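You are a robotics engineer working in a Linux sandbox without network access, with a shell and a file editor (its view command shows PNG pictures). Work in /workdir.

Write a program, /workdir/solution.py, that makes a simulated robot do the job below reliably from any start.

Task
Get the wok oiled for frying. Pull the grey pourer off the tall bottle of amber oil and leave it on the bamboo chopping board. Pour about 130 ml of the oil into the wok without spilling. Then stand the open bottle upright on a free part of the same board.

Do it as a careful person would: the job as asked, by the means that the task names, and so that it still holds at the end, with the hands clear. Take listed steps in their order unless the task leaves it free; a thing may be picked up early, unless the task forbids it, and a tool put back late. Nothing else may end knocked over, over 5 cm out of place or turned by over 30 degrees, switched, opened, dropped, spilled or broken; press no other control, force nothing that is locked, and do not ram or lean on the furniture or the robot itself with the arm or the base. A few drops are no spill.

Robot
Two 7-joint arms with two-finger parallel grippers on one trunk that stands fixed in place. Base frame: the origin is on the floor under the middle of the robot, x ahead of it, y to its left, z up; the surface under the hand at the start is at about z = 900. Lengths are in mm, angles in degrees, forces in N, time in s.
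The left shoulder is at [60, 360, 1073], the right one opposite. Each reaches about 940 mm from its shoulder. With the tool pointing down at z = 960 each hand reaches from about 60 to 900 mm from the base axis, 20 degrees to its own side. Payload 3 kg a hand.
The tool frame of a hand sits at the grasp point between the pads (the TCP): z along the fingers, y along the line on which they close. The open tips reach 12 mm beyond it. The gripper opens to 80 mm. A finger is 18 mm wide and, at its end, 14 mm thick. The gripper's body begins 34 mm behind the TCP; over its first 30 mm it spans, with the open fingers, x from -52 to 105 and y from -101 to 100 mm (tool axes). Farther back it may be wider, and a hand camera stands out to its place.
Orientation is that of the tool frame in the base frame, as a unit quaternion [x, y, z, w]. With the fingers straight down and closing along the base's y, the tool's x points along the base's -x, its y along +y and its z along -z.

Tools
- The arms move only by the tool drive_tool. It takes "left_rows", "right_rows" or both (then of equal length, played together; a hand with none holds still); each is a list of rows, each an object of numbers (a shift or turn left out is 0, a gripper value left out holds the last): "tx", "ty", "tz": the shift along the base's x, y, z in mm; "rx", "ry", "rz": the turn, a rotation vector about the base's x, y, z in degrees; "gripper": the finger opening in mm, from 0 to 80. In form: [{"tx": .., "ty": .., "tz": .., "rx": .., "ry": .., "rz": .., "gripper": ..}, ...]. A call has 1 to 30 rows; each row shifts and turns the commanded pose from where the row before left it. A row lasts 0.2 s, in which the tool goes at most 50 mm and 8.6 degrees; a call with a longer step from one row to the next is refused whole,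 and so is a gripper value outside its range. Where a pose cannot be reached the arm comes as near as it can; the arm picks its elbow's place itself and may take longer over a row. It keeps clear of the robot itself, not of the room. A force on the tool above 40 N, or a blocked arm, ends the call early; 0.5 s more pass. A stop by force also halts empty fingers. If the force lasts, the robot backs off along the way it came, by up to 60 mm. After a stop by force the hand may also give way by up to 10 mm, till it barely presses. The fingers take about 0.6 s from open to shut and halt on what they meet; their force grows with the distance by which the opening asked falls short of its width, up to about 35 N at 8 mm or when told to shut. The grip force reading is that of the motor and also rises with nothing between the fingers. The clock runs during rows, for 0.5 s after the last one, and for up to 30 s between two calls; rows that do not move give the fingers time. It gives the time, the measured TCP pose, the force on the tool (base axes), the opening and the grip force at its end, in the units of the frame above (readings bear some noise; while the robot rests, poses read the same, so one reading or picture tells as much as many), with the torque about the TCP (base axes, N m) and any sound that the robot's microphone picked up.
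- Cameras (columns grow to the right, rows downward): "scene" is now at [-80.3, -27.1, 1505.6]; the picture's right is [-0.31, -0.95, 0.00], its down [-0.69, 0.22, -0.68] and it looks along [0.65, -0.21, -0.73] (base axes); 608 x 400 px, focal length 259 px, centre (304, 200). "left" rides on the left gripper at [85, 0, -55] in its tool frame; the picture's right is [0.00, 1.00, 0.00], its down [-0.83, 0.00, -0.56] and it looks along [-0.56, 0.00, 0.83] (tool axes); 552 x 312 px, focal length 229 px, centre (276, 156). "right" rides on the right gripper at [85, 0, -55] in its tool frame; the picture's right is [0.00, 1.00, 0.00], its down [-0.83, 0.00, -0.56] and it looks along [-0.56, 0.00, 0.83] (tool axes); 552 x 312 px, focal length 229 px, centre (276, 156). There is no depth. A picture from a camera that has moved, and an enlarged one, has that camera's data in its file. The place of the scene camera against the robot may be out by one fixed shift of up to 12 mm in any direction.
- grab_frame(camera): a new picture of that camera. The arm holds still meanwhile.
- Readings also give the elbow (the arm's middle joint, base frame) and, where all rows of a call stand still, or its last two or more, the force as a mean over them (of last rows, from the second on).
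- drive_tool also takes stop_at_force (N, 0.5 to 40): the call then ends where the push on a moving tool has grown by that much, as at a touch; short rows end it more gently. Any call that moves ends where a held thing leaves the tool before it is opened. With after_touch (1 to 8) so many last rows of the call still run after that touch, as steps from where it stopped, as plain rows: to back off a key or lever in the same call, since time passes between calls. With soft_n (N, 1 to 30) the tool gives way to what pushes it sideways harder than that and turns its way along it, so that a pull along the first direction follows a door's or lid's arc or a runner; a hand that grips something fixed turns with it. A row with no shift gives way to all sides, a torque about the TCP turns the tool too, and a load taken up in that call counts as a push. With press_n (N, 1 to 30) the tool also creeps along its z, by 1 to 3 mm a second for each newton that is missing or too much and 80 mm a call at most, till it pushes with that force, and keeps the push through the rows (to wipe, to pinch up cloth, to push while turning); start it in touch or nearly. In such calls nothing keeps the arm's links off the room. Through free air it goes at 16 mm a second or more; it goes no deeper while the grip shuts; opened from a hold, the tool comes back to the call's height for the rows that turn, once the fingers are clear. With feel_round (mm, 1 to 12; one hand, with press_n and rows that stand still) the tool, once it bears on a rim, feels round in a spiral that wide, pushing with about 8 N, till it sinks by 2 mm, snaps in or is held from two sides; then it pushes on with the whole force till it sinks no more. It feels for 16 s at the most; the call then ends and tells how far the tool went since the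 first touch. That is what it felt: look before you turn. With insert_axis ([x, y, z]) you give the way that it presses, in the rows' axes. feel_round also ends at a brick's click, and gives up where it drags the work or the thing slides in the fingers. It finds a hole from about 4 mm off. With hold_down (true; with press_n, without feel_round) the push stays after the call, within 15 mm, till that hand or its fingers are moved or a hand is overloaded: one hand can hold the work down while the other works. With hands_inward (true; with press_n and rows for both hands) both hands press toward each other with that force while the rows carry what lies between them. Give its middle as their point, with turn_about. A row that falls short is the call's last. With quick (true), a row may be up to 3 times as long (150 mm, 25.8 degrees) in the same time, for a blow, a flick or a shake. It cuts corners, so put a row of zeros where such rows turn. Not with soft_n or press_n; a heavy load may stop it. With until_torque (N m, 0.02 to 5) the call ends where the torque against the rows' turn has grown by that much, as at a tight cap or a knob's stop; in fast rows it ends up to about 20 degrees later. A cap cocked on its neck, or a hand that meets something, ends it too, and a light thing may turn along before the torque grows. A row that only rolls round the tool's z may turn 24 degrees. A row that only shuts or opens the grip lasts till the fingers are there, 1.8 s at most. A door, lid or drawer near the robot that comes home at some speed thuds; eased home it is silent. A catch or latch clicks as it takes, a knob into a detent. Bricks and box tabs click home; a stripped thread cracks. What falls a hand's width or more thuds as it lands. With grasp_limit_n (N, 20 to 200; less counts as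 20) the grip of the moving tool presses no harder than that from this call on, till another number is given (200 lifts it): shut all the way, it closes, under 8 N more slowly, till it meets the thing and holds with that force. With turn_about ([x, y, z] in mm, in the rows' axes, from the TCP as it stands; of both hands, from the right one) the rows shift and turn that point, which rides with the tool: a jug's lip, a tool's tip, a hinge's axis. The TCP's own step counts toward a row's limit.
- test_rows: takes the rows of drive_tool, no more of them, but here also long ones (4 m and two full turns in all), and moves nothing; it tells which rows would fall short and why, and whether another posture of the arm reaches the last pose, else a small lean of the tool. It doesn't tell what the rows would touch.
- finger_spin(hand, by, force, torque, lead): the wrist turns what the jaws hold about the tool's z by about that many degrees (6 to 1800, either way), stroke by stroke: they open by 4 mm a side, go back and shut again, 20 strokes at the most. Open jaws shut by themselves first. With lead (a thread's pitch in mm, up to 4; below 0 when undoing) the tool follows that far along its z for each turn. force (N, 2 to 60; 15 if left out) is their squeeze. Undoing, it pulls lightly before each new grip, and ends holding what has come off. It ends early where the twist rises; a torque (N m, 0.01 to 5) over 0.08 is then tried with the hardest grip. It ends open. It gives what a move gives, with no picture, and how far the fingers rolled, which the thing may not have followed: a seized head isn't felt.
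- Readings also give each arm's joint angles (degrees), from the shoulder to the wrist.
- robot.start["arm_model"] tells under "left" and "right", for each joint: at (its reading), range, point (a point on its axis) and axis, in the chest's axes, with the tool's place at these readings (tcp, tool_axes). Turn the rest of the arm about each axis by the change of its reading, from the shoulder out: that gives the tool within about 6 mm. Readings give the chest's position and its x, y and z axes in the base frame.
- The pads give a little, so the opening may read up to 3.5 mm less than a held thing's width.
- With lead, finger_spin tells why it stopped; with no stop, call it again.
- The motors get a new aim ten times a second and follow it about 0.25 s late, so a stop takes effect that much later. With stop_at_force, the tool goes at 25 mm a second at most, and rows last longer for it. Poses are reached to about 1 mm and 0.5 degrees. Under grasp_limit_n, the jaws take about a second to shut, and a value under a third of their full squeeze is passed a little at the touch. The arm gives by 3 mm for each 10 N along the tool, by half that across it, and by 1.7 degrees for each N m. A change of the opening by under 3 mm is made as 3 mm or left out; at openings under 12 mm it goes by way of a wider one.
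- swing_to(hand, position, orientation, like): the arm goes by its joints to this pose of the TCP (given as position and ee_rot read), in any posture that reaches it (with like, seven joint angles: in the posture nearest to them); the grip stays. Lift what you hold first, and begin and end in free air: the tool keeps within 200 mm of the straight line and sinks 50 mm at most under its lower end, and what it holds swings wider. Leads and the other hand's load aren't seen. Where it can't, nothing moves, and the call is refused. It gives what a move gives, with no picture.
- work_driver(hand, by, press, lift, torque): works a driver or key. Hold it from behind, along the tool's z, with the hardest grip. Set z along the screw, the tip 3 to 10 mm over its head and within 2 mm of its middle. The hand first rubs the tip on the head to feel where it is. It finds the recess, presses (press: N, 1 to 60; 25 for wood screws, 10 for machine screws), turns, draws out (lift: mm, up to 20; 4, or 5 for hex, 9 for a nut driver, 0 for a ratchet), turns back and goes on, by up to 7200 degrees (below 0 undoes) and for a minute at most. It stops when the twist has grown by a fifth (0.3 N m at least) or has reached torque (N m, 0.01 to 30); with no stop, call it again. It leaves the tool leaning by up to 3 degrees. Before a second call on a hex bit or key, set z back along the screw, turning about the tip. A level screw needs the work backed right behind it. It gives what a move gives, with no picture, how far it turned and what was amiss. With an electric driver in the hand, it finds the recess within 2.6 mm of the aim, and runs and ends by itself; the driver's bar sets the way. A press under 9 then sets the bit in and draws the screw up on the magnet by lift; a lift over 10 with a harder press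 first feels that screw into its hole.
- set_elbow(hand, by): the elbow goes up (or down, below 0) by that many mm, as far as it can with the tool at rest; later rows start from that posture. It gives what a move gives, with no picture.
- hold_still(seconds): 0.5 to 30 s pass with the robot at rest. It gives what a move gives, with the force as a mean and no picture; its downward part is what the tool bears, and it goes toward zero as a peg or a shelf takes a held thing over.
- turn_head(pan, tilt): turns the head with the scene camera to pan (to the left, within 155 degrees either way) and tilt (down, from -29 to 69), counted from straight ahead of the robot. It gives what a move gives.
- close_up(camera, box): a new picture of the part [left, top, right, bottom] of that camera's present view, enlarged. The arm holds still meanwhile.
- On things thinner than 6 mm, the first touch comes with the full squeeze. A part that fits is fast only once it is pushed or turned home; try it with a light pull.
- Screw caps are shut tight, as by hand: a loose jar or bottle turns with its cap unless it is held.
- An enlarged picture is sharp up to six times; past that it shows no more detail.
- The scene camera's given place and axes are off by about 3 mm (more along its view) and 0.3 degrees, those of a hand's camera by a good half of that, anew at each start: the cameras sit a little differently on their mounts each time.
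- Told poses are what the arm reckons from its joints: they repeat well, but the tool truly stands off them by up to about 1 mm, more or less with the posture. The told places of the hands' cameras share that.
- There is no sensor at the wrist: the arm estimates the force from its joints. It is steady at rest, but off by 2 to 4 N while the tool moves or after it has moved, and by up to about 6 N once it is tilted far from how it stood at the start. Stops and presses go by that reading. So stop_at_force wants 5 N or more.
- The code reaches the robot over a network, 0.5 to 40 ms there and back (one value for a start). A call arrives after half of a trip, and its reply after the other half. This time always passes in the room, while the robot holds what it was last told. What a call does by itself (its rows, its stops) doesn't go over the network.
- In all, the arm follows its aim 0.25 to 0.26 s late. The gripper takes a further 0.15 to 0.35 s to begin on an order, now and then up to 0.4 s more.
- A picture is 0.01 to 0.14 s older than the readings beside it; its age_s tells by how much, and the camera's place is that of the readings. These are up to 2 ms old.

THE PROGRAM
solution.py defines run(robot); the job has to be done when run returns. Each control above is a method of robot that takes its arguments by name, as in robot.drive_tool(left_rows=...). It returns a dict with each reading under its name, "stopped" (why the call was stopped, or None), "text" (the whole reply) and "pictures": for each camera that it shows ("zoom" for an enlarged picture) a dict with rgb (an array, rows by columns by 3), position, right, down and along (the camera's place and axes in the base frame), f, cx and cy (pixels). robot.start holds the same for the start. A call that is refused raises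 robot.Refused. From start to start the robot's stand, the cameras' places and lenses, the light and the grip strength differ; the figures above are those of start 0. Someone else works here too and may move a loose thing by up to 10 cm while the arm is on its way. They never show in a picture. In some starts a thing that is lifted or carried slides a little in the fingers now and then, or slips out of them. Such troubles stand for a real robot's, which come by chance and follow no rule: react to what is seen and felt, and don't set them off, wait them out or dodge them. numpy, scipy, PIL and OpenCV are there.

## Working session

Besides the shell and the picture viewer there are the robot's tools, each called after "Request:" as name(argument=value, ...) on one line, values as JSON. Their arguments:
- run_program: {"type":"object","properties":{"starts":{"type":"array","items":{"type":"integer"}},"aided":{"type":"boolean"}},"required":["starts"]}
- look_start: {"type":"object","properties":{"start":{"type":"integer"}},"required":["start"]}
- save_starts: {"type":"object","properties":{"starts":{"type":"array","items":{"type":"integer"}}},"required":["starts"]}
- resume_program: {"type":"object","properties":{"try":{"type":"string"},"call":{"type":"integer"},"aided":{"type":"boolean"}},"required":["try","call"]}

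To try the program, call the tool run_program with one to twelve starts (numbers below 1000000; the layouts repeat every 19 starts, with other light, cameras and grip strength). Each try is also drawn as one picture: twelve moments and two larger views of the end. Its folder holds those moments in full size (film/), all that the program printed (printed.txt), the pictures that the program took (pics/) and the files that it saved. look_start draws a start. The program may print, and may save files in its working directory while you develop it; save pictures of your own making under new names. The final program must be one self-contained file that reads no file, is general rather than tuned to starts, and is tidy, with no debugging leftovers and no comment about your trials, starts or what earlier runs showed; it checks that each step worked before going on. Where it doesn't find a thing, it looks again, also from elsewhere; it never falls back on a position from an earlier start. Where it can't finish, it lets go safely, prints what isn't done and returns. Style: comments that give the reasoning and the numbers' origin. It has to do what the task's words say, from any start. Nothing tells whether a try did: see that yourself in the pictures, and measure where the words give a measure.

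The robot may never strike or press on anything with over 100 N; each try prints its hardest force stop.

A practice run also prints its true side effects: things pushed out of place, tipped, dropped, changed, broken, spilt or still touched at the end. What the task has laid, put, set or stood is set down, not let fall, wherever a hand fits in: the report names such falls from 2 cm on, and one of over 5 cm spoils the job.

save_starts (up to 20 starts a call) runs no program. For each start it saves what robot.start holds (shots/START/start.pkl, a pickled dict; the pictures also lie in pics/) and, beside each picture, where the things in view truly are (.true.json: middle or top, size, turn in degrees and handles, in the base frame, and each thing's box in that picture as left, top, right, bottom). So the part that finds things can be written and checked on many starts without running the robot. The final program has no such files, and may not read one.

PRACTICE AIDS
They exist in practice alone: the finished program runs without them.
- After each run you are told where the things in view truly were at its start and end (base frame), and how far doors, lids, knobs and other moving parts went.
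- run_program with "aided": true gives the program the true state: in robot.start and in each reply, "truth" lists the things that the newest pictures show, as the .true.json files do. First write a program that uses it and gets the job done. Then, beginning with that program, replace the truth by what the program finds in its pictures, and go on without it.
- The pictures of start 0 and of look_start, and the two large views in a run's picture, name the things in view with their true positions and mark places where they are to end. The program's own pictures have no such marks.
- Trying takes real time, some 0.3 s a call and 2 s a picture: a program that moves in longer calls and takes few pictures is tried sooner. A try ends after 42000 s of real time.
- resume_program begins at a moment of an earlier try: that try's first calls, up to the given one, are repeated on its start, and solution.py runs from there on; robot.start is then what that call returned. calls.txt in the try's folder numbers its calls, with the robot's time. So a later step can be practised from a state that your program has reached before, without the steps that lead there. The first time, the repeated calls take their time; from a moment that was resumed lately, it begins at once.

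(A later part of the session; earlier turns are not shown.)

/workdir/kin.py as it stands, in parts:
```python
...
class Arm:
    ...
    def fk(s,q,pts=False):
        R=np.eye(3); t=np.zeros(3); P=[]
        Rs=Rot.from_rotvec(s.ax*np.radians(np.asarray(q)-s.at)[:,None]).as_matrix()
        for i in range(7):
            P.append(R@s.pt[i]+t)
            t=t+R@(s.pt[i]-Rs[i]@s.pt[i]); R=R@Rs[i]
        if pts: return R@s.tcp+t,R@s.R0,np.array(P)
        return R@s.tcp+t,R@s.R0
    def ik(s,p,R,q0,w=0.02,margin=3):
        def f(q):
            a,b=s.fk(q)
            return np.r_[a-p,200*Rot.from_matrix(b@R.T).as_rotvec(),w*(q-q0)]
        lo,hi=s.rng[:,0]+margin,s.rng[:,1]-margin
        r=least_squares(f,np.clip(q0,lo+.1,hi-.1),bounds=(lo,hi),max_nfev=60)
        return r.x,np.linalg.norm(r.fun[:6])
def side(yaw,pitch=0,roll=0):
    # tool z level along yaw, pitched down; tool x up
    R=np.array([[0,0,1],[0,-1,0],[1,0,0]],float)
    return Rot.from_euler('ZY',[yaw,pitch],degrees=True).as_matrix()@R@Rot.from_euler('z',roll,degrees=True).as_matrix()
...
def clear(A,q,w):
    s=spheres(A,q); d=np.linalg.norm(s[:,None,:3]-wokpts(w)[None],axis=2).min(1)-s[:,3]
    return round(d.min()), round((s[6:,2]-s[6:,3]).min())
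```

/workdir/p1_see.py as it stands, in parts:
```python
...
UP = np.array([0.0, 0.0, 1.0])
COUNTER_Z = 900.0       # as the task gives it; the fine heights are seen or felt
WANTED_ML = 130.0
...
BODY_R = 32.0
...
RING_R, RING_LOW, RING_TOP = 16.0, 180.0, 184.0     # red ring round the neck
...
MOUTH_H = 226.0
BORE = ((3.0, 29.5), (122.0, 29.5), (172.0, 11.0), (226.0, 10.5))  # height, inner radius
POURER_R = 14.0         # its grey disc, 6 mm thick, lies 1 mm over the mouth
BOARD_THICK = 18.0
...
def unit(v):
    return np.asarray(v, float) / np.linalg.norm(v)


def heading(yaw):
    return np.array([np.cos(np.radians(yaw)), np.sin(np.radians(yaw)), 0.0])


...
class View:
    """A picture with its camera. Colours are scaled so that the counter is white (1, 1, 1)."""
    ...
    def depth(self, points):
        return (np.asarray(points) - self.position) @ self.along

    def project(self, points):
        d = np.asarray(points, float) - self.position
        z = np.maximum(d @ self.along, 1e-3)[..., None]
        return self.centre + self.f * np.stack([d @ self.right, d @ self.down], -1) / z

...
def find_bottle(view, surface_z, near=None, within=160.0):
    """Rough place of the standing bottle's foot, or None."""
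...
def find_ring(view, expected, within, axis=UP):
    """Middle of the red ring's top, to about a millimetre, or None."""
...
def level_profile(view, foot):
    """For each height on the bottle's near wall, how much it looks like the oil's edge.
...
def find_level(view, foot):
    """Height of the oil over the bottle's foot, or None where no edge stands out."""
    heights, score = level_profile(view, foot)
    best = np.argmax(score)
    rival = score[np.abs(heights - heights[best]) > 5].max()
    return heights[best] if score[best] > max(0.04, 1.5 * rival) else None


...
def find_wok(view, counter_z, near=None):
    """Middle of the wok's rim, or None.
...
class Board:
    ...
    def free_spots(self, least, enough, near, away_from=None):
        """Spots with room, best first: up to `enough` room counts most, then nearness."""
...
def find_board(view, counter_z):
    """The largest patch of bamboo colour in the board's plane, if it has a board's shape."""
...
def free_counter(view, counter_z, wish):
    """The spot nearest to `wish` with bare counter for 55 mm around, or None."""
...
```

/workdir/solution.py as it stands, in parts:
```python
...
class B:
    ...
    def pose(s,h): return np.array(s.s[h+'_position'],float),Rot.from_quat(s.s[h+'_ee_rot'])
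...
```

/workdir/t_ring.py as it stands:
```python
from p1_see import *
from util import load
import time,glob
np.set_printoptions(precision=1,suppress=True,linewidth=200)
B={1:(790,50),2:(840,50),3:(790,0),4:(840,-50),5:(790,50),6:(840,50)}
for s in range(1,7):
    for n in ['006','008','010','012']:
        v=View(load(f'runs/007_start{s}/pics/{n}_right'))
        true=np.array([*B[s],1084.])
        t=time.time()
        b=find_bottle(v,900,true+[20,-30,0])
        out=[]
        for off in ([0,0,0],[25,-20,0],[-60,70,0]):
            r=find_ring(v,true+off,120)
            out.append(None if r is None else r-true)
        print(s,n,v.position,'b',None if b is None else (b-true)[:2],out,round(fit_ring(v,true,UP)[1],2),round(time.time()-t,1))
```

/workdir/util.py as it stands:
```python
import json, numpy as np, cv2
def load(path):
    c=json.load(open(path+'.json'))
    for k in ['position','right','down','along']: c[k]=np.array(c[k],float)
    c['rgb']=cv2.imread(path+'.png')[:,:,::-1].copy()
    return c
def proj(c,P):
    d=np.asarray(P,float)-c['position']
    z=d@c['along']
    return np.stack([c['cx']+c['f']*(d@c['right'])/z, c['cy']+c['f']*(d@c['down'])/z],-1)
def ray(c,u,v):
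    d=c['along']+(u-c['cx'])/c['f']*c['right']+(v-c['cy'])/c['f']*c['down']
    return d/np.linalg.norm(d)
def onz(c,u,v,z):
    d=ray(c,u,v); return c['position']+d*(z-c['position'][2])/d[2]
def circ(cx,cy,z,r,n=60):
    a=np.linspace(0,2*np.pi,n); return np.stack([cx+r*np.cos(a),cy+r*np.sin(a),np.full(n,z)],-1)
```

View /workdir/pics/a.png

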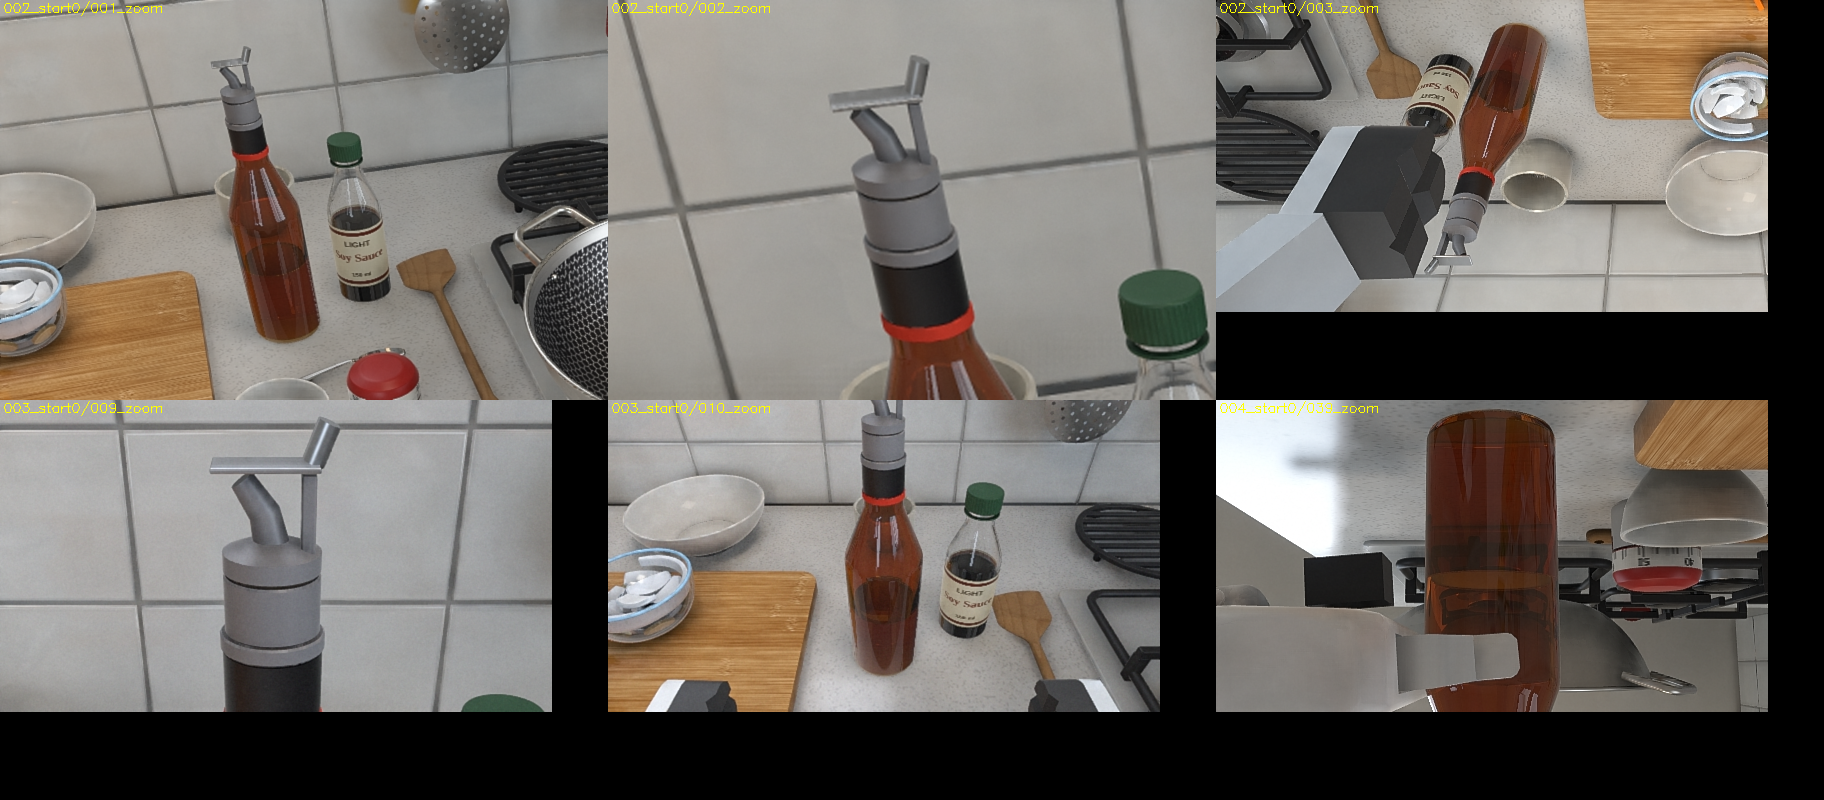

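```bash
cd /workdir; cat > t_k.py <<'E'
from kin import *
import pickle
for s in range(0,19,3):
    d=pickle.load(open(f'shots/{s}/start.pkl','rb')); print(s,d['left_position'],d['right_position'],d['left_joint angles'],d['head pan, tilt'] if 'head pan, tilt' in d else '')
A=Arm('right'); print(A.rng.tolist())
def hd(y): return np.array([np.cos(np.radians(y)),np.sin(np.radians(y)),0])
for off in [(0,0),(-50,100),(0,100)]:
  st=np.array([545+off[0],60+off[1],900.]); w=(552+off[0],-378+off[1])
  for yaw in (0,15,30):
    q=np.array([36,15,16,130,-121,67,-33.])
    print(off,yaw)
    for back,up in [(110,300),(110,220),(58,108),(0,105)]:
        q,e=A.ik(st-back*hd(yaw)+[0,0,up],side(yaw,5),q)
        p,R,P=A.fk(q,True)
        print('   ',back,up,round(e,1),np.round(q).astype(int),'elbow',P[3].round(),'wrist',P[4].round(),clear(A,q,w))
E
python3 t_k.py
```

```text
0 [468.4, 124.6, 1354.5] [558.3, -253.6, 1299.3] [15.6, -10.4, 12.2, 87.8, 2.2, 102.3, 28.0] [-17.9, 46.9]
3 [562.1, 216.7, 1290.8] [367.0, -183.5, 1334.6] [10.8, -4.9, 4.8, 91.8, 0.4, 93.1, 15.6] [-15.9, 45.1]
6 [488.7, 226.8, 1317.9] [311.6, -125.0, 1343.5] [6.5, -16.8, 8.6, 100.1, 2.5, 96.6, 15.0] [-17.6, 45.5]
9 [494.9, 241.5, 1372.3] [311.6, -126.4, 1347.4] [9.5, -12.2, 4.7, 87.0, 1.0, 105.3, 14.4] [-12.1, 50.1]
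12 [573.4, 228.7, 1308.7] [548.5, -215.9, 1299.3] [9.2, -2.4, 5.0, 86.2, 0.2, 96.2, 14.2] [-14.2, 43.9]
15 [502.6, 279.1, 1316.5] [311.4, -125.7, 1359.4] [3.3, -16.6, 5.7, 100.2, 1.5, 96.4, 8.9] [-18.5, 44.8]
18 [504.4, 167.5, 1352.3] [552.7, -207.2, 1322.3] [8.2, -8.0, 13.4, 85.5, 1.8, 102.4, 21.9] [-15.4, 46.9]
[[-164.0, 164.0], [-99.0, 99.0], [-164.0, 164.0], [6.0, 174.0], [-164.0, 164.0], [-33.0, 179.0], [-209.0, 119.0]]
(0, 0) 0
    110 300 0.0 [ 43 -12  19 133 -98  61 -56] elbow [  49. -334. 1398.] wrist [ 233.  -13. 1267.] (216, 1150)
    110 220 0.0 [  44   -5   20  137 -104   66  -46] elbow [  77. -305. 1395.] wrist [ 234.   -3. 1199.] (216, 1085)
    58 108 0.0 [  43   12   17  133 -115   71  -33] elbow [ 151. -244. 1364.] wrist [ 287.   12. 1099.] (197, 973)
    0 105 0.0 [  40   17   14  126 -120   67  -34] elbow [ 179. -237. 1351.] wrist [ 345.   11. 1096.] (175, 970)
(0, 0) 15
    110 300 0.0 [  40  -21   12  140 -116   41  -48] elbow [  21. -370. 1397.] wrist [ 261.  -84. 1277.] (216, 1165)
    110 220 0.0 [  41  -14   14  144 -124   49  -37] elbow [  49. -343. 1399.] wrist [ 259.  -71. 1208.] (185, 1085)
    58 108 0.0 [  40    7   12  139 -135   60  -24] elbow [ 138. -271. 1377.] wrist [ 306.  -42. 1106.] (144, 973)
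    0 105 0.0 [  38   14   10  130 -139   57  -25] elbow [ 172. -254. 1361.] wrist [ 362.  -28. 1102.] (122, 970)
(0, 0) 30
    110 300 0.0 [  40  -23    3  140 -148   25  -27] elbow [  19. -388. 1396.] wrist [ 297. -130. 1296.] (194, 1165)
    110 220 0.0 [  42  -17    4  147 -154   37  -19] elbow [  44. -367. 1399.] wrist [ 292. -120. 1221.] (144, 1085)
    58 108 0.0 [  42    4    4  142 -160   52  -11] elbow [ 133. -287. 1383.] wrist [ 331.  -83. 1112.] (94, 973)
    0 105 1.0 [  72   14  -29  130 -161   47   -5] elbow [ 142. -234. 1363.] wrist [ 376.  -45. 1110.] (102, 970)
(-50, 100) 0
    110 300 0.0 [ 47   1  28 120 -94  75 -60] elbow [  86. -276. 1387.] wrist [ 183.   84. 1262.] (112, 1144)
    110 220 0.0 [ 48   8  27 123 -98  78 -50] elbow [ 109. -248. 1376.] wrist [ 184.   92. 1194.] (112, 1082)
    58 108 0.0 [  48   22   23  120 -108   80  -40] elbow [ 164. -197. 1336.] wrist [ 237.  103. 1093.] (112, 973)
    0 105 0.0 [  45   26   20  115 -113   75  -41] elbow [ 186. -193. 1324.] wrist [ 295.  102. 1089.] (112, 970)
(-50, 100) 15
    110 300 0.0 [  45  -10   21  131 -105   53  -54] elbow [  53. -325. 1398.] wrist [ 212.   10. 1269.] (112, 1155)
    110 220 0.0 [  46   -3   22  134 -112   59  -44] elbow [  79. -296. 1393.] wrist [ 211.   21. 1201.] (112, 1085)
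    58 108 0.0 [  46   15   19  129 -124   66  -33] elbow [ 150. -228. 1358.] wrist [ 258.   47. 1100.] (112, 973)
    0 105 0.0 [  43   21   17  121 -128   62  -34] elbow [ 179. -215. 1340.] wrist [ 315.   61. 1096.] (112, 970)
(-50, 100) 30
    110 300 0.0 [  42  -16   15  135 -128   33  -40] elbow [  38. -352. 1399.] wrist [ 255.  -45. 1285.] (112, 1165)
    110 220 0.0 [  43  -10   16  139 -135   42  -31] elbow [  63. -326. 1398.] wrist [ 249.  -34. 1214.] (112, 1085)
    58 108 0.0 [  43   10   15  134 -145   55  -22] elbow [ 144. -252. 1369.] wrist [ 289.    3. 1107.] (76, 973)
    0 105 0.0 [  42   18   13  123 -148   52  -23] elbow [ 177. -230. 1349.] wrist [ 340.   30. 1103.] (70, 970)
(0, 100) 0
    110 300 0.0 [ 44   4  25 116 -98  71 -60] elbow [ 105. -267. 1383.] wrist [ 233.   84. 1262.] (154, 1143)
    110 220 0.0 [  46   10   25  120 -102   74  -51] elbow [ 127. -242. 1370.] wrist [ 234.   92. 1193.] (154, 1081)
    58 108 0.0 [  45   25   21  116 -112   76  -41] elbow [ 182. -195. 1327.] wrist [ 287.  102. 1092.] (154, 973)
    0 105 0.0 [  42   29   18  109 -116   71  -42] elbow [ 206. -191. 1311.] wrist [ 344.  101. 1088.] (153, 970)
(0, 100) 15
    110 300 0.0 [  41   -6   19  126 -110   49  -53] elbow [  75. -311. 1395.] wrist [ 262.   11. 1271.] (154, 1157)
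    110 220 0.0 [  42    1   20  130 -117   55  -43] elbow [ 100. -285. 1388.] wrist [ 261.   22. 1202.] (154, 1085)
    58 108 0.0 [  42   18   17  124 -128   62  -33] elbow [ 172. -225. 1348.] wrist [ 308.   47. 1100.] (137, 973)
    0 105 0.0 [  40   25   15  115 -132   58  -35] elbow [ 201. -212. 1327.] wrist [ 365.   60. 1095.] (112, 970)
(0, 100) 30
    110 300 0.0 [  38  -11   13  129 -134   30  -37] elbow [  64. -333. 1398.] wrist [ 303.  -41. 1288.] (154, 1165)
    110 220 0.0 [  40   -5   14  134 -141   40  -28] elbow [  88. -310. 1395.] wrist [ 298.  -30. 1216.] (141, 1085)
    58 108 0.0 [  40   14   13  128 -150   52  -21] elbow [ 168. -245. 1359.] wrist [ 338.    4. 1108.] (78, 973)
    0 105 0.0 [  39   22   12  116 -152   48  -23] elbow [ 201. -224. 1335.] wrist [ 389.   31. 1104.] (71, 970)
```

```bash
cd /workdir; 
sed -i 's/^RING_R, RING_LOW, RING_TOP = 16.0, 180.0, 184.0 .*/RING_R, RING_TOP = 15.55, 184.0     # red ring round the neck, 4 mm high/; s/^SLEEVE_R, SLEEVE_TOP = 15.2, 205.0 .*/SLEEVE_R = 14.75                    # black sleeve above the ring, 21 mm high/' p1_see.py
python3 t_ring.py | cut -c1-110
cat > p2_move.py <<'E'


# ---------------------------------------------------------------- how far to tilt

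def oil_ml(level):
    """Oil in the upright bottle, for levels on its straight wall."""
    floor, radius = BORE[0]
    return np.pi * radius ** 2 * (level - floor) / 1000


def kept_ml(tilt):
    """Oil that the bottle still holds after POUR_S at this tilt from upright.

    The oil lies under a level plane a little above the highest point of the bore's
    underside: thick oil needs that head to keep flowing at more than a drip.
    """
    heights = np.arange(BORE[0][0], MOUTH_H, 0.5)
    radii = np.interp(heights, *zip(*BORE))
    sin, cos = np.sin(np.radians(tilt)), np.cos(np.radians(tilt))
    underside = heights * cos - radii * sin
    weir = np.maximum.accumulate(underside[::-1])[::-1]     # highest point on the way to the mouth
    chord = np.clip((heights * cos - weir - FLOW_HEAD) / (radii * sin), -1.0, 1.0)
    areas = radii ** 2 * (np.arccos(chord) - chord * np.sqrt(1 - chord ** 2))
    return areas.sum() * 0.5 / 1000


def tilt_to_keep(ml):
    tilts = np.arange(110.0, 60.0, -0.25)
    return np.interp(ml, [kept_ml(t) for t in tilts], tilts)


# ---------------------------------------------------------------- the arms

class Stuck(Exception):
    """A step that can't be finished."""


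def level_hand(yaw):
    """Fingers along `yaw`, closing level, camera on top. A 5 degree dip lifts the wrist over the clutter."""
    flat = Rotation.from_matrix([[0, 0, 1], [0, -1, 0], [1, 0, 0]])
    return Rotation.from_euler("ZY", [yaw, 5], degrees=True) * flat


def down_hand(yaw, lean=0.0):
    """Fingers down, leaning toward `yaw`, which is also where the camera looks."""
    straight = Rotation.from_matrix(np.diag([-1.0, 1.0, -1.0]))
    return Rotation.from_euler("ZY", [yaw, -lean], degrees=True) * straight


def at_height(place, z):
    return np.array([place[0], place[1], z], float)


class Hand:
    """One arm with its gripper and camera. Both hands share the newest readings."""

    def __init__(self, robot, readings, name):
        self.robot, self.readings, self.name = robot, readings, name

    @property
    def position(self):
        return np.array(self.readings[self.name + "_position"], float)

    @property
    def rotation(self):
        return Rotation.from_quat(self.readings[self.name + "_ee_rot"])

    @property
    def opening(self):
        return self.readings[self.name + "_opening"]

    def drive(self, rows, **options):
        """Play rows; returns why they were stopped, or None."""
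        for first in range(0, len(rows), 30):
            self.readings.update(self.robot.drive_tool(**{self.name + "_rows": rows[first:first + 30]}, **options))
            if self.readings["stopped"]:
                return self.readings["stopped"]
        return None

    def move(self, position, rotation=None, step=35.0, turn=6.0, **options):
        """Straight move in rows of at most `step` mm and `turn` degrees."""
        shift = position - self.position
        spin = np.zeros(3) if rotation is None else (rotation * self.rotation.inv()).as_rotvec(degrees=True)
        count = max(1, int(np.ceil(max(np.linalg.norm(shift) / step, np.linalg.norm(spin) / turn))))
        row = dict(zip(("tx", "ty", "tz", "rx", "ry", "rz"), (np.r_[shift, spin] / count).tolist()))
        return self.drive([row] * count, **options)

    def go(self, position, rotation=None, **options):
        """A move through free air, which has to arrive."""
        stopped = self.move(position, rotation, **options)
        if stopped or np.linalg.norm(self.position - position) > 15:
            raise Stuck(f"the {self.name} hand did not get to {np.round(position)}: {stopped or 'out of reach'}")

    def swing(self, position, rotation, posture):
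        self.readings.update(self.robot.swing_to(hand=self.name, position=position.tolist(),
                                                 orientation=rotation.as_quat().tolist(), like=posture))
        if self.readings["stopped"]:
            raise Stuck(f"the {self.name} arm was stopped: {self.readings['stopped']}")

    def grip(self, opening):
        self.drive([{"gripper": opening}, {}, {}])

    def holds(self, radius):
        """The pads give by up to 3.5 mm; shut on nothing or on the neck they read far less."""
        return 2 * radius - 4.5 < self.opening < 2 * radius + 4

    def touch_down(self, lowest_z):
        """Sink slowly till the load stands. 6 N is the least that clears the force estimate's error."""
        return self.move(at_height(self.position, lowest_z), step=3.0, stop_at_force=6) is not None

    def look(self):
        return View(self.robot.grab_frame(camera=self.name)["pictures"][self.name])

    def zoom(self, view, place, half):
        """Enlarged picture of `half` mm around a place in the hand's present view."""
        pixel, reach = view.project(place), half * view.f / view.depth(place)
        box = np.clip([pixel - reach, pixel + reach], 0, view.size).astype(int).ravel().tolist()
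        return View(self.robot.close_up(camera=self.name, box=box)["pictures"]["zoom"], view.white)
E
cat > p3_job.py <<'E'


# ---------------------------------------------------------------- the job

# Headings of the level hands. They keep the forearms 100 mm or more from the wok and the chest.
FETCH_YAW, HOLD_YAW, POUR_YAW = -55.0, 15.0, -25.0
# Arm postures (joint angles) with the elbow high, and room in the last joint for the pouring roll.
LEFT_LEVEL, LEFT_DOWN = [16, 53, 14, 66, 118, 33, 42], [20, -16, -20, 116, -6, 79, -88]
RIGHT_LEVEL = [42, -10, 16, 135, -112, 50, -50]
GRIP_H = 105.0          # high on the straight wall, so that the hand's body clears the counter
CARRY_H = 75.0          # the foot's height when carried: over the dish, the timer and the board
POUR_H = 260.0          # rolled on edge, the hand is 200 mm tall and passes 23 mm over the rim
# Looking poses on the way to a standing bottle: distance before its axis, height over its foot,
# and how far it may be from where it was expected without a second look from the same pose.
APPROACH = ((230.0, 300.0, 60.0), (110.0, 220.0, 25.0), (58.0, 108.0, 9.0))
HEAD_VIEWS = ((0, 32), (20, 42), (-25, 42))     # pan, tilt


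class Job:
    def __init__(self, robot):
        self.robot = robot
        self.readings = dict(robot.start)
        self.left, self.right = (Hand(robot, self.readings, name) for name in ("left", "right"))
        self.counter_z = COUNTER_Z
        self.ring_heights = []      # the counter's height as each close look at the ring gave it
        self.foot = None            # where the bottle last stood
        self.station = None         # free spot of the counter that both hands reach
        self.board = self.wok = self.pourer = self.level = None
        self.todo = ["pull the pourer off", "leave the pourer on the board",
                     "pour the oil", "stand the bottle on the board"]

    # ------------------------------------------------------------ finding

    def head_views(self, angles=HEAD_VIEWS):
        for pan, tilt in angles:
            self.readings.update(self.robot.turn_head(pan=pan, tilt=tilt))
            yield View(self.robot.grab_frame(camera="scene")["pictures"]["scene"])

    def search(self, what, find, views):
        for view in views:
            found = find(view)
            if found is not None:
                return found
        raise Stuck(f"I can't find {what}")

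    def all_views(self):
        yield from self.head_views()
        yield self.left.look()
        yield self.right.look()

    def survey(self):
        self.left.go(np.array([450.0, 380.0, 1330.0]), step=45)
        self.right.go(np.array([420.0, -380.0, 1330.0]), step=45)
        first = [next(self.head_views())]

        def views():
            yield from first
            yield from self.all_views()

        self.board = self.search("the board", lambda v: find_board(v, self.counter_z), views())
        self.wok = self.search("the wok", lambda v: find_wok(v, self.counter_z), views())
        self.foot = self.search("the bottle", lambda v: find_bottle(v, self.counter_z), views())
        self.choose_station(views())

    def choose_station(self, views):
        """Just before the board's near right corner: both hands reach it, clear of the wok."""
        wish = np.array([self.board.corners[:, 0].min() - 65, self.board.corners[:, 1].min() + 30])
        self.station = self.search("a free spot on the counter",
                                   lambda v: free_counter(v, self.counter_z, wish), views)

    def locate_bottle(self, hand, fine):
        """The standing bottle's foot by its ring, from the hand's present pose, or None."""
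        view = hand.look()
        ring = find_ring(view, self.foot + RING_TOP * UP, 130.0)
        if ring is None and not fine:   # from afar, the ring is too small to find without a hint
            rough = find_bottle(view, self.foot[2], self.foot)
            ring = None if rough is None else find_ring(view, rough + RING_TOP * UP, 40.0)
        if ring is None:
            return None
        if fine:
            return ring - RING_TOP * UP
        # From above, the ring's known height tells its distance better than its width does.
        sight = ring - view.position
        ring = view.position + sight * (self.foot[2] + RING_TOP - view.position[2]) / sight[2]
        return ring - RING_TOP * UP

    def line_up(self, hand, yaw, first_stage):
        """Bring the open hand before the bottle, looking anew at each stage: it may have been moved."""
        stage = first_stage
        for _ in range(12):
            back, height, leeway = APPROACH[stage]
            last = stage == len(APPROACH) - 1
            hand.go(self.foot - back * heading(yaw) + height * UP, level_hand(yaw))
            foot = self.locate_bottle(hand, last)
            if foot is None and stage == first_stage:
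                foot = self.search("the bottle", lambda v: find_bottle(v, self.foot[2], self.foot),
                                   self.head_views())
                leeway = -1.0
            steady = foot is not None and np.linalg.norm(foot - self.foot) <= leeway
            if last and not steady:     # rise before going sideways: the fingers are beside the glass
                hand.go(hand.position - 40 * heading(yaw) + 110 * UP)
            if foot is not None:
                self.foot = at_height(foot, self.foot[2])
            if steady and last:
                return foot
            stage = stage + 1 if steady else max(first_stage, stage - 1)
        raise Stuck("I can't line the hand up with the bottle")

    # ------------------------------------------------------------ handling the bottle

    def take_bottle(self, hand, yaw, first_stage):
        """Grip the standing bottle."""
        for _ in range(4):
            self.line_up(hand, yaw, first_stage)
            if self.close_on_bottle(hand, yaw):
                return
        raise Stuck("I can't grip the bottle")

    def close_on_bottle(self, hand, yaw):
        if hand.move(self.foot + GRIP_H * UP, step=12) is None:
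            hand.grip(0)
            if hand.holds(BODY_R):
                return True
        self.release_bottle(hand, yaw)
        return False

    def release_bottle(self, hand, yaw):
        hand.grip(80)
        hand.move(hand.position - APPROACH[-1][0] * heading(yaw) + 3 * UP, step=15)

    def carry(self, hand, waypoints):
        """Move the held bottle through (position, yaw) pairs; False as soon as it is lost."""
        for position, yaw in waypoints:
            stopped = hand.move(position, level_hand(yaw), step=22)
            if not hand.holds(BODY_R):
                return False
            if stopped:
                raise Stuck(f"the {hand.name} hand was stopped with the bottle: {stopped}")
        return True

    def stand_bottle(self, hand, yaw, spot):
        """Set the held bottle down on `spot` and let go; False if it was lost on the way."""
        height = max(hand.position[2], self.counter_z + CARRY_H + GRIP_H)
        # The bottle may have slid down in the fingers, so the feeling starts 25 mm early.
        way = [at_height(hand.position, height), at_height(spot, height), spot + (GRIP_H + 25) * UP]
        if not self.carry(hand, [(p, yaw) for p in way if np.linalg.norm(p - hand.position) > 5]):
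            return False
        touched = hand.touch_down(spot[2] + GRIP_H - 20)
        if not hand.holds(BODY_R):
            return False
        if not touched:
            raise Stuck("the bottle finds no footing")
        self.foot = at_height(hand.position, spot[2])
        self.release_bottle(hand, yaw)
        return True

    def after_slip(self, hand, yaw):
        """The bottle has left the fingers: get clear of it, and expect it under the hand."""
        self.foot = at_height(hand.position, self.foot[2])
        self.release_bottle(hand, yaw)
        hand.go(at_height(hand.position - 50 * heading(yaw), max(hand.position[2], self.foot[2] + 220)))

    def fetch_bottle(self):
        """The left hand brings the bottle to the station."""
        back, height, _ = APPROACH[0]
        self.left.swing(self.foot - back * heading(FETCH_YAW) + height * UP, level_hand(FETCH_YAW), LEFT_LEVEL)
        for _ in range(4):
            self.take_bottle(self.left, FETCH_YAW, 0)
            if self.stand_bottle(self.left, FETCH_YAW, self.station):
                break
            self.after_slip(self.left, FETCH_YAW)
        else:
            raise Stuck("the bottle keeps slipping")
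        self.left.go(at_height(self.foot - 130 * heading(FETCH_YAW), self.counter_z + 200))
        self.left.go(at_height(self.foot - 200 * heading(FETCH_YAW), self.counter_z + 350))
        self.left.swing(self.left_rest(), down_hand(-90), LEFT_DOWN)
        self.right.swing(self.foot - 130 * heading(HOLD_YAW) + 320 * UP, level_hand(HOLD_YAW), RIGHT_LEVEL)

    def left_rest(self):
        """Out of the right hand's way, fingers above the pourer's top."""
        return at_height(self.station + [0, 280, 0], self.counter_z + 330)

    def read_level(self):
        """Oil level of the free-standing bottle. The right hand waits before it and tells its place."""
        self.line_up(self.right, HOLD_YAW, 1)
        level = None
        for shift, height in ((0, 170), (-50, 140), (50, 200)):
            self.left.go(self.foot + [shift, 200, height], down_hand(-90, 30))
            level = find_level(self.left.zoom(self.left.look(), self.foot + 62 * UP, 72), self.foot)
            if level is not None:
                break
        self.left.go(self.left_rest(), down_hand(-90))
        return level

    # ------------------------------------------------------------ the pourer

    def pull_pourer(self):
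        """The right hand holds the bottle on the counter; the left pinches the disc and pulls."""
        tips = MOUTH_H + 3.0    # under this the fingers would pinch the neck too; the disc ends 4 mm higher
        for _ in range(5):
            ring = find_ring(self.right.look(), self.right.position + (RING_TOP - GRIP_H) * UP, 25.0)
            if ring is None:
                raise Stuck("I can't see the neck of the held bottle")
            axis = unit(ring - self.right.position)
            grasp = at_height(ring + (MOUTH_H - RING_TOP) * axis, self.counter_z + tips + 12)
            self.left.go(at_height(grasp, self.counter_z + 310), down_hand(-90))
            self.left.grip(56)
            self.left.go(grasp + 30 * UP, step=20)
            if self.left.move(grasp, step=5, stop_at_force=8) is None:
                self.left.grip(0)
                if self.left.holds(POURER_R):
                    # A push fit comes off under 25 N; more means that the neck is pinched too.
                    jammed = self.left.move(grasp + 20 * UP, step=2, stop_at_force=33)
                    if self.left.holds(POURER_R) and not jammed:
                        self.left.move(grasp + 50 * UP, step=15)
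                        if self.left.holds(POURER_R):
                            return
                    tips += 1.5 if self.left.holds(POURER_R) else -1.0
                else:
                    tips -= 2.0
            self.left.grip(56)
            self.left.go(at_height(self.left.position, self.counter_z + 310), step=20)
        raise Stuck("the pourer does not come off")

    def look_at_board(self):
        """The board as it is now, from the left hand above it."""
        def views():
            for shift in ([0, 170], [-80, 230]):
                self.left.go(np.r_[self.board.middle + shift, self.counter_z + 330], down_hand(-90))
                yield self.left.look()
            yield from self.head_views()

        self.board = self.search("the board", lambda v: find_board(v, self.counter_z), views())

    def lay_pourer(self):
        """Stand the pourer on the board's left part; the right part is kept for the bottle."""
        self.look_at_board()
        spots = self.board.free_spots(40, 60, self.board.middle + [20, 175])
        if not spots:
            raise Stuck("the board has no room for the pourer")
        spot = spots[0]
        for height in (self.left.position[2], spot[2] + 28):
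            self.left.move(at_height(spot, height))
            if not self.left.holds(POURER_R):
                raise Stuck("the pourer slipped out")
        if not self.left.touch_down(spot[2] + 4):
            raise Stuck("the pourer finds no footing")
        self.pourer = at_height(self.left.position, spot[2])
        self.left.grip(56)
        self.left.go(self.pourer + 110 * UP, step=20)
        self.left.go(self.left_rest())

    def remove_pourer(self):
        self.level = self.read_level()
        if self.level is None:
            raise Stuck("I can't see the oil level")
        self.take_bottle(self.right, HOLD_YAW, 2)
        self.pull_pourer()
        self.todo.remove("pull the pourer off")
        self.lay_pourer()
        self.todo.remove("leave the pourer on the board")

    # ------------------------------------------------------------ pouring

    def pour_once(self, tilt):
        """Carry the held bottle to the wok and hold it at `tilt`; False if it slipped out before."""
        self.wok = self.search("the wok", lambda v: find_wok(v, self.counter_z, self.wok),
                               self.head_views(((-25, 42), (0, 32))))
        height = self.counter_z + POUR_H
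        # The mouth lies 121 mm from the grip and the oil leaves it in a short arc.
        place = at_height(self.wok + 135 * heading(POUR_YAW + 90), height)
        if not self.carry(self.right, [(at_height(self.right.position, height), HOLD_YAW), (place, POUR_YAW)]):
            return False
        upright = level_hand(POUR_YAW)
        for roll, rate in ((tilt - 20, 6.0), (tilt, 2.0)):  # slowly once the oil nears the neck
            self.right.go(place, upright * Rotation.from_euler("z", roll, degrees=True), turn=rate)
        self.readings.update(self.robot.hold_still(seconds=POUR_S))
        self.right.go(place, upright, turn=8.0)
        self.readings.update(self.robot.hold_still(seconds=1.0))   # last drops fall in the wok
        return True

    def pour(self):
        full = oil_ml(self.level)
        goal = aim = full - WANTED_ML
        for _ in range(4):
            if not (self.pour_once(tilt_to_keep(aim)) and self.stand_bottle(self.right, HOLD_YAW, self.station)):
                self.after_slip(self.right, HOLD_YAW)
            level = self.read_level()
            if level is None:
                raise Stuck("I can't see how much was poured")
            self.level = level
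            if oil_ml(level) - goal < 10:
                print(f"Poured about {full - oil_ml(level):.0f} ml.")
                self.todo.remove("pour the oil")
                return
            aim -= min(oil_ml(level) - goal, 25)
            self.take_bottle(self.right, HOLD_YAW, 2)
        raise Stuck("too little oil comes out")

    def shelve_bottle(self):
        """The right hand stands the bottle on the board's near right part."""
        self.look_at_board()
        self.left.go(self.left_rest() + [0, 100, 0])
        spots = self.board.free_spots(45, 70, self.board.middle + [-110, -170], self.pourer)
        if not spots:
            raise Stuck("the board has no room for the bottle")
        for _ in range(4):
            self.take_bottle(self.right, HOLD_YAW, 2)
            if self.stand_bottle(self.right, HOLD_YAW, spots[0]):
                break
            self.after_slip(self.right, HOLD_YAW)
        else:
            raise Stuck("the bottle keeps slipping")
        if self.locate_bottle(self.right, True) is None:
            raise Stuck("the bottle is not standing")
        self.right.go(self.right.position - 50 * heading(HOLD_YAW) + 150 * UP)
        self.todo.remove("stand the bottle on the board")


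def run(robot):
    job = Job(robot)
    try:
        job.survey()
        job.fetch_bottle()
        job.remove_pourer()
        job.pour()
        job.shelve_bottle()
    except (Stuck, robot.Refused) as trouble:
        print(f"Stopped: {trouble}. Not done: {', '.join(job.todo)}.")
E
python3 - <<'E'
s=open('/workdir/p1_see.py').read()
s=s.replace("POURER_R = 14.0 ","POUR_S = 12.0           # the thick oil has all but stopped after this long at one tilt\nFLOW_HEAD = 4.0\nPOURER_R = 14.0 ")
open('/workdir/p1_see.py','w').write(s)
E
cat > dev.py <<'E'


# ======== DEV LOGGING (not in the final program)
_run = run
np.set_printoptions(precision=1, suppress=True, linewidth=200)
def run(robot):
    import sys, traceback
    T = {}; clock = [0.0]
    def note(r):
        if 'time_s' in r: clock[0] = r['time_s']
        for t in r.get('truth', []) or []:
            o = T.get(t['name'])
            if o and t['name'] not in ('oil bottle', 'oil pourer') and np.linalg.norm(np.subtract(o['centre'], t['centre'])) > 4:
                print('  MOVED', t['name'], o['centre'], t['centre'])
            T[t['name']] = t
    note(robot.start)
    class Proxy:
        start = robot.start; Refused = robot.Refused
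        def __getattr__(self, n):
            f = getattr(robot, n)
            def g(**k):
                r = f(**k); note(r)
                if r.get('stopped') and 'as much as was asked' not in r['stopped']: print('  STOP', clock[0], r['stopped'][:150])
                for l in r['text'].split('\n'):
                    if 'heard' in l: print('  ', clock[0], l)
                return r
            return g
    def brief(x):
        if isinstance(x, Hand): return x.name
        if isinstance(x, Board): return f'board{x.middle}'
        if isinstance(x, (View, Job)): return ''
        if isinstance(x, float): return f'{x:.1f}'
        if isinstance(x, list): return '[..]'
        return str(x)
    def wrap(owner, n, extra=None):
        f = owner[n] if isinstance(owner, dict) else getattr(owner, n)
        def g(*a, **k):
            r = f(*a, **k)
            print(f'{clock[0]:.0f}', n, *[brief(x) for x in a], '->', brief(r), extra(a, r) if extra else '')
            return r
        if isinstance(owner, dict): owner[n] = g
        else: setattr(owner, n, g)
    def tb(a, r):
        t = T.get('oil bottle'); return '' if t is None else f"T{t['centre']} {t['tilt']} {t['yaw']}"
    def lv(a, r):
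        h, s = level_profile(*a[:2]); b = np.argmax(s)
        return f'best {h[b]} {s[b]:.3f} rival {s[np.abs(h - h[b]) > 5].max():.3f}'
    G = globals()
    if not G.get('_wrapped'):
        G['_wrapped'] = True
        for n, e in (('find_level', lv), ('find_wok', None), ('find_board', None), ('free_counter', None), ('tilt_to_keep', None)): wrap(G, n, e)
        wrap(Job, 'locate_bottle', tb)
        wrap(Hand, 'touch_down', lambda a, r: f'{a[0].position} {a[0].opening}')
        wrap(Hand, 'grip', lambda a, r: f'{a[0].position} {a[0].opening}')
        wrap(Job, 'after_slip')
    try: _run(Proxy())
    except Exception: traceback.print_exc(file=sys.stdout)
    print('end', clock[0])
E
cat > mk.sh <<'E'
#!/bin/bash
cd /workdir
if [ "$1" = final ]; then cat p1_see.py p2_move.py p3_job.py > solution.py; else cat p1_see.py p2_move.py p3_job.py dev.py > solution.py; fi
python3 -c "import solution"
E
chmod +x mk.sh; ./mk.sh; python3 -c "
from solution import *
for t in (80,84,86.6,89.5,91.6,94,97.3,100,103): print(t,round(kept_ml(t)),round(kept_ml(t)/2.734+3,1))"
```

```text
1 006 [ 511.3   49.1 1290. ] b [ 4. -4.] [array([ 8.7, -3.1, -4.2]), None, None] 0.91 0.6
1 008 [ 621.6   48.5 1199.9] b [ 4. -2.] [array([ 1.1, -1.9,  0.3]), array([ 1.1, -1.9,  0.3]), array([ 1.1, -
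1 010 [ 686.7   49.4 1103.9] b [39.5 -1.2] [array([-1.2, -2.1,  1.8]), array([-1.2, -2.1,  1.8]), array([-1.2,
1 012 [ 687.   49. 1105.] b [35.1 -2.9] [array([-0.3, -2.7,  1.1]), array([-0.3, -2.7,  1.1]), array([-0.3, -2
2 006 [ 563.1   49.9 1290.5] b [6. 0.] [array([13.7,  0.3, -6.8]), None, None] 0.89 0.6
2 008 [ 673.6   51.7 1200.3] b [ 4.  -0.9] [array([ 5.4, -0.3, -2.4]), array([ 5.4, -0.3, -2.4]), array([ 5.4,
2 010 [ 725.6   51.5 1124.1] b [17.5  0.5] [array([2.2, 0.4, 0.4]), array([2.2, 0.3, 0.4]), array([2.2, 0.3, 0
2 012 [ 731.4   52.5 1119.5] b [20.7  0.2] [array([ 2.9,  0.4, -0. ]), array([ 3. ,  0.4, -0.1]), array([ 3. ,
3 006 [ 513.6    0.2 1289.6] b [2. 2.] [array([ 7.6,  1.3, -6.2]), None, None] 0.91 0.6
3 008 [ 622.2    1.1 1200.8] b [0.8 0.4] [array([ 0.6,  1.2, -0.6]), array([ 0.6,  1.2, -0.6]), array([ 0.6,  
3 010 [ 688.1    0.9 1103.8] b [38.7  2. ] [array([-0.9,  1.1,  0.1]), array([-0.9,  1.1,  0.1]), array([-0.9,
3 012 [ 688.2   -0.1 1104.8] b [29.1  1.5] [array([-1. ,  1.3,  0.1]), array([-1. ,  1.3,  0.1]), array([-1. ,
4 006 [ 562.5  -50.8 1289.7] b [4. 0.] [array([ 6.2, -1.6, -1.6]), None, None] 0.91 0.5
4 008 [ 672.6  -50.7 1200. ] b [ 4. -1.] [array([ 4.9, -1.7, -2.1]), array([ 4. , -1.7, -1.4]), array([ 4. , -
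4 010 [ 737.6  -50.4 1105. ] b [38.5 -2. ] [array([ 1.5, -1.3,  0.5]), array([ 1.4, -1.3,  0.5]), array([ 1.4,
4 012 [ 737.5  -50.3 1104.6] b [40.9 -2. ] [array([ 1.8, -1.6,  0.4]), array([ 1.7, -1.6,  0.4]), array([ 1.7,
5 006 [ 513.6   50.  1290. ] b [-2.  0.] [array([ 9.1, -0.2, -7.4]), None, None] 0.91 0.5
5 008 [ 624.1   49.8 1200.5] b [0. 0.] [array([ 0.2,  0. , -0.7]), array([-0. ,  0. , -0.5]), array([-0. ,  0.
5 010 [ 688.3   50.7 1104.8] b [27.2 -0.1] [array([-0.7,  0.3, -0.8]), array([-0.7,  0.3, -0.8]), array([-0.7,
5 012 [ 688.1   49.1 1105.1] b [28.7 -0.2] [array([-0.5, -0. , -0.7]), array([-0.6, -0. , -0.7]), array([-0.6,
6 006 [ 563.8   50.3 1290. ] b [ 2.7 -3.3] [array([11. , -1.5, -7.4]), None, None] 0.91 0.6
6 008 [ 672.8   52.1 1200.6] b [4. 0.] [array([1.3, 0.3, 0.3]), array([1.2, 0.3, 0.4]), array([1.2, 0.3, 0.4])
6 010 [ 723.6   49.7 1127.4] b [16.7  0.3] [array([0.4, 0.1, 1.4]), array([0.4, 0.1, 1.4]), array([0.4, 0.1, 1
6 012 [ 728.1   50.5 1122.5] b [20.  0.] [array([ 0.4, -0. ,  1. ]), array([ 0.4, -0. ,  0.9]), array([ 0.4, -
80 356 133.1
84 280 105.5
86.6 221 83.8
89.5 153 59.1
91.6 115 45.1
94 84 33.7
97.3 49 20.8
100 34 15.4
103 25 12.2
```

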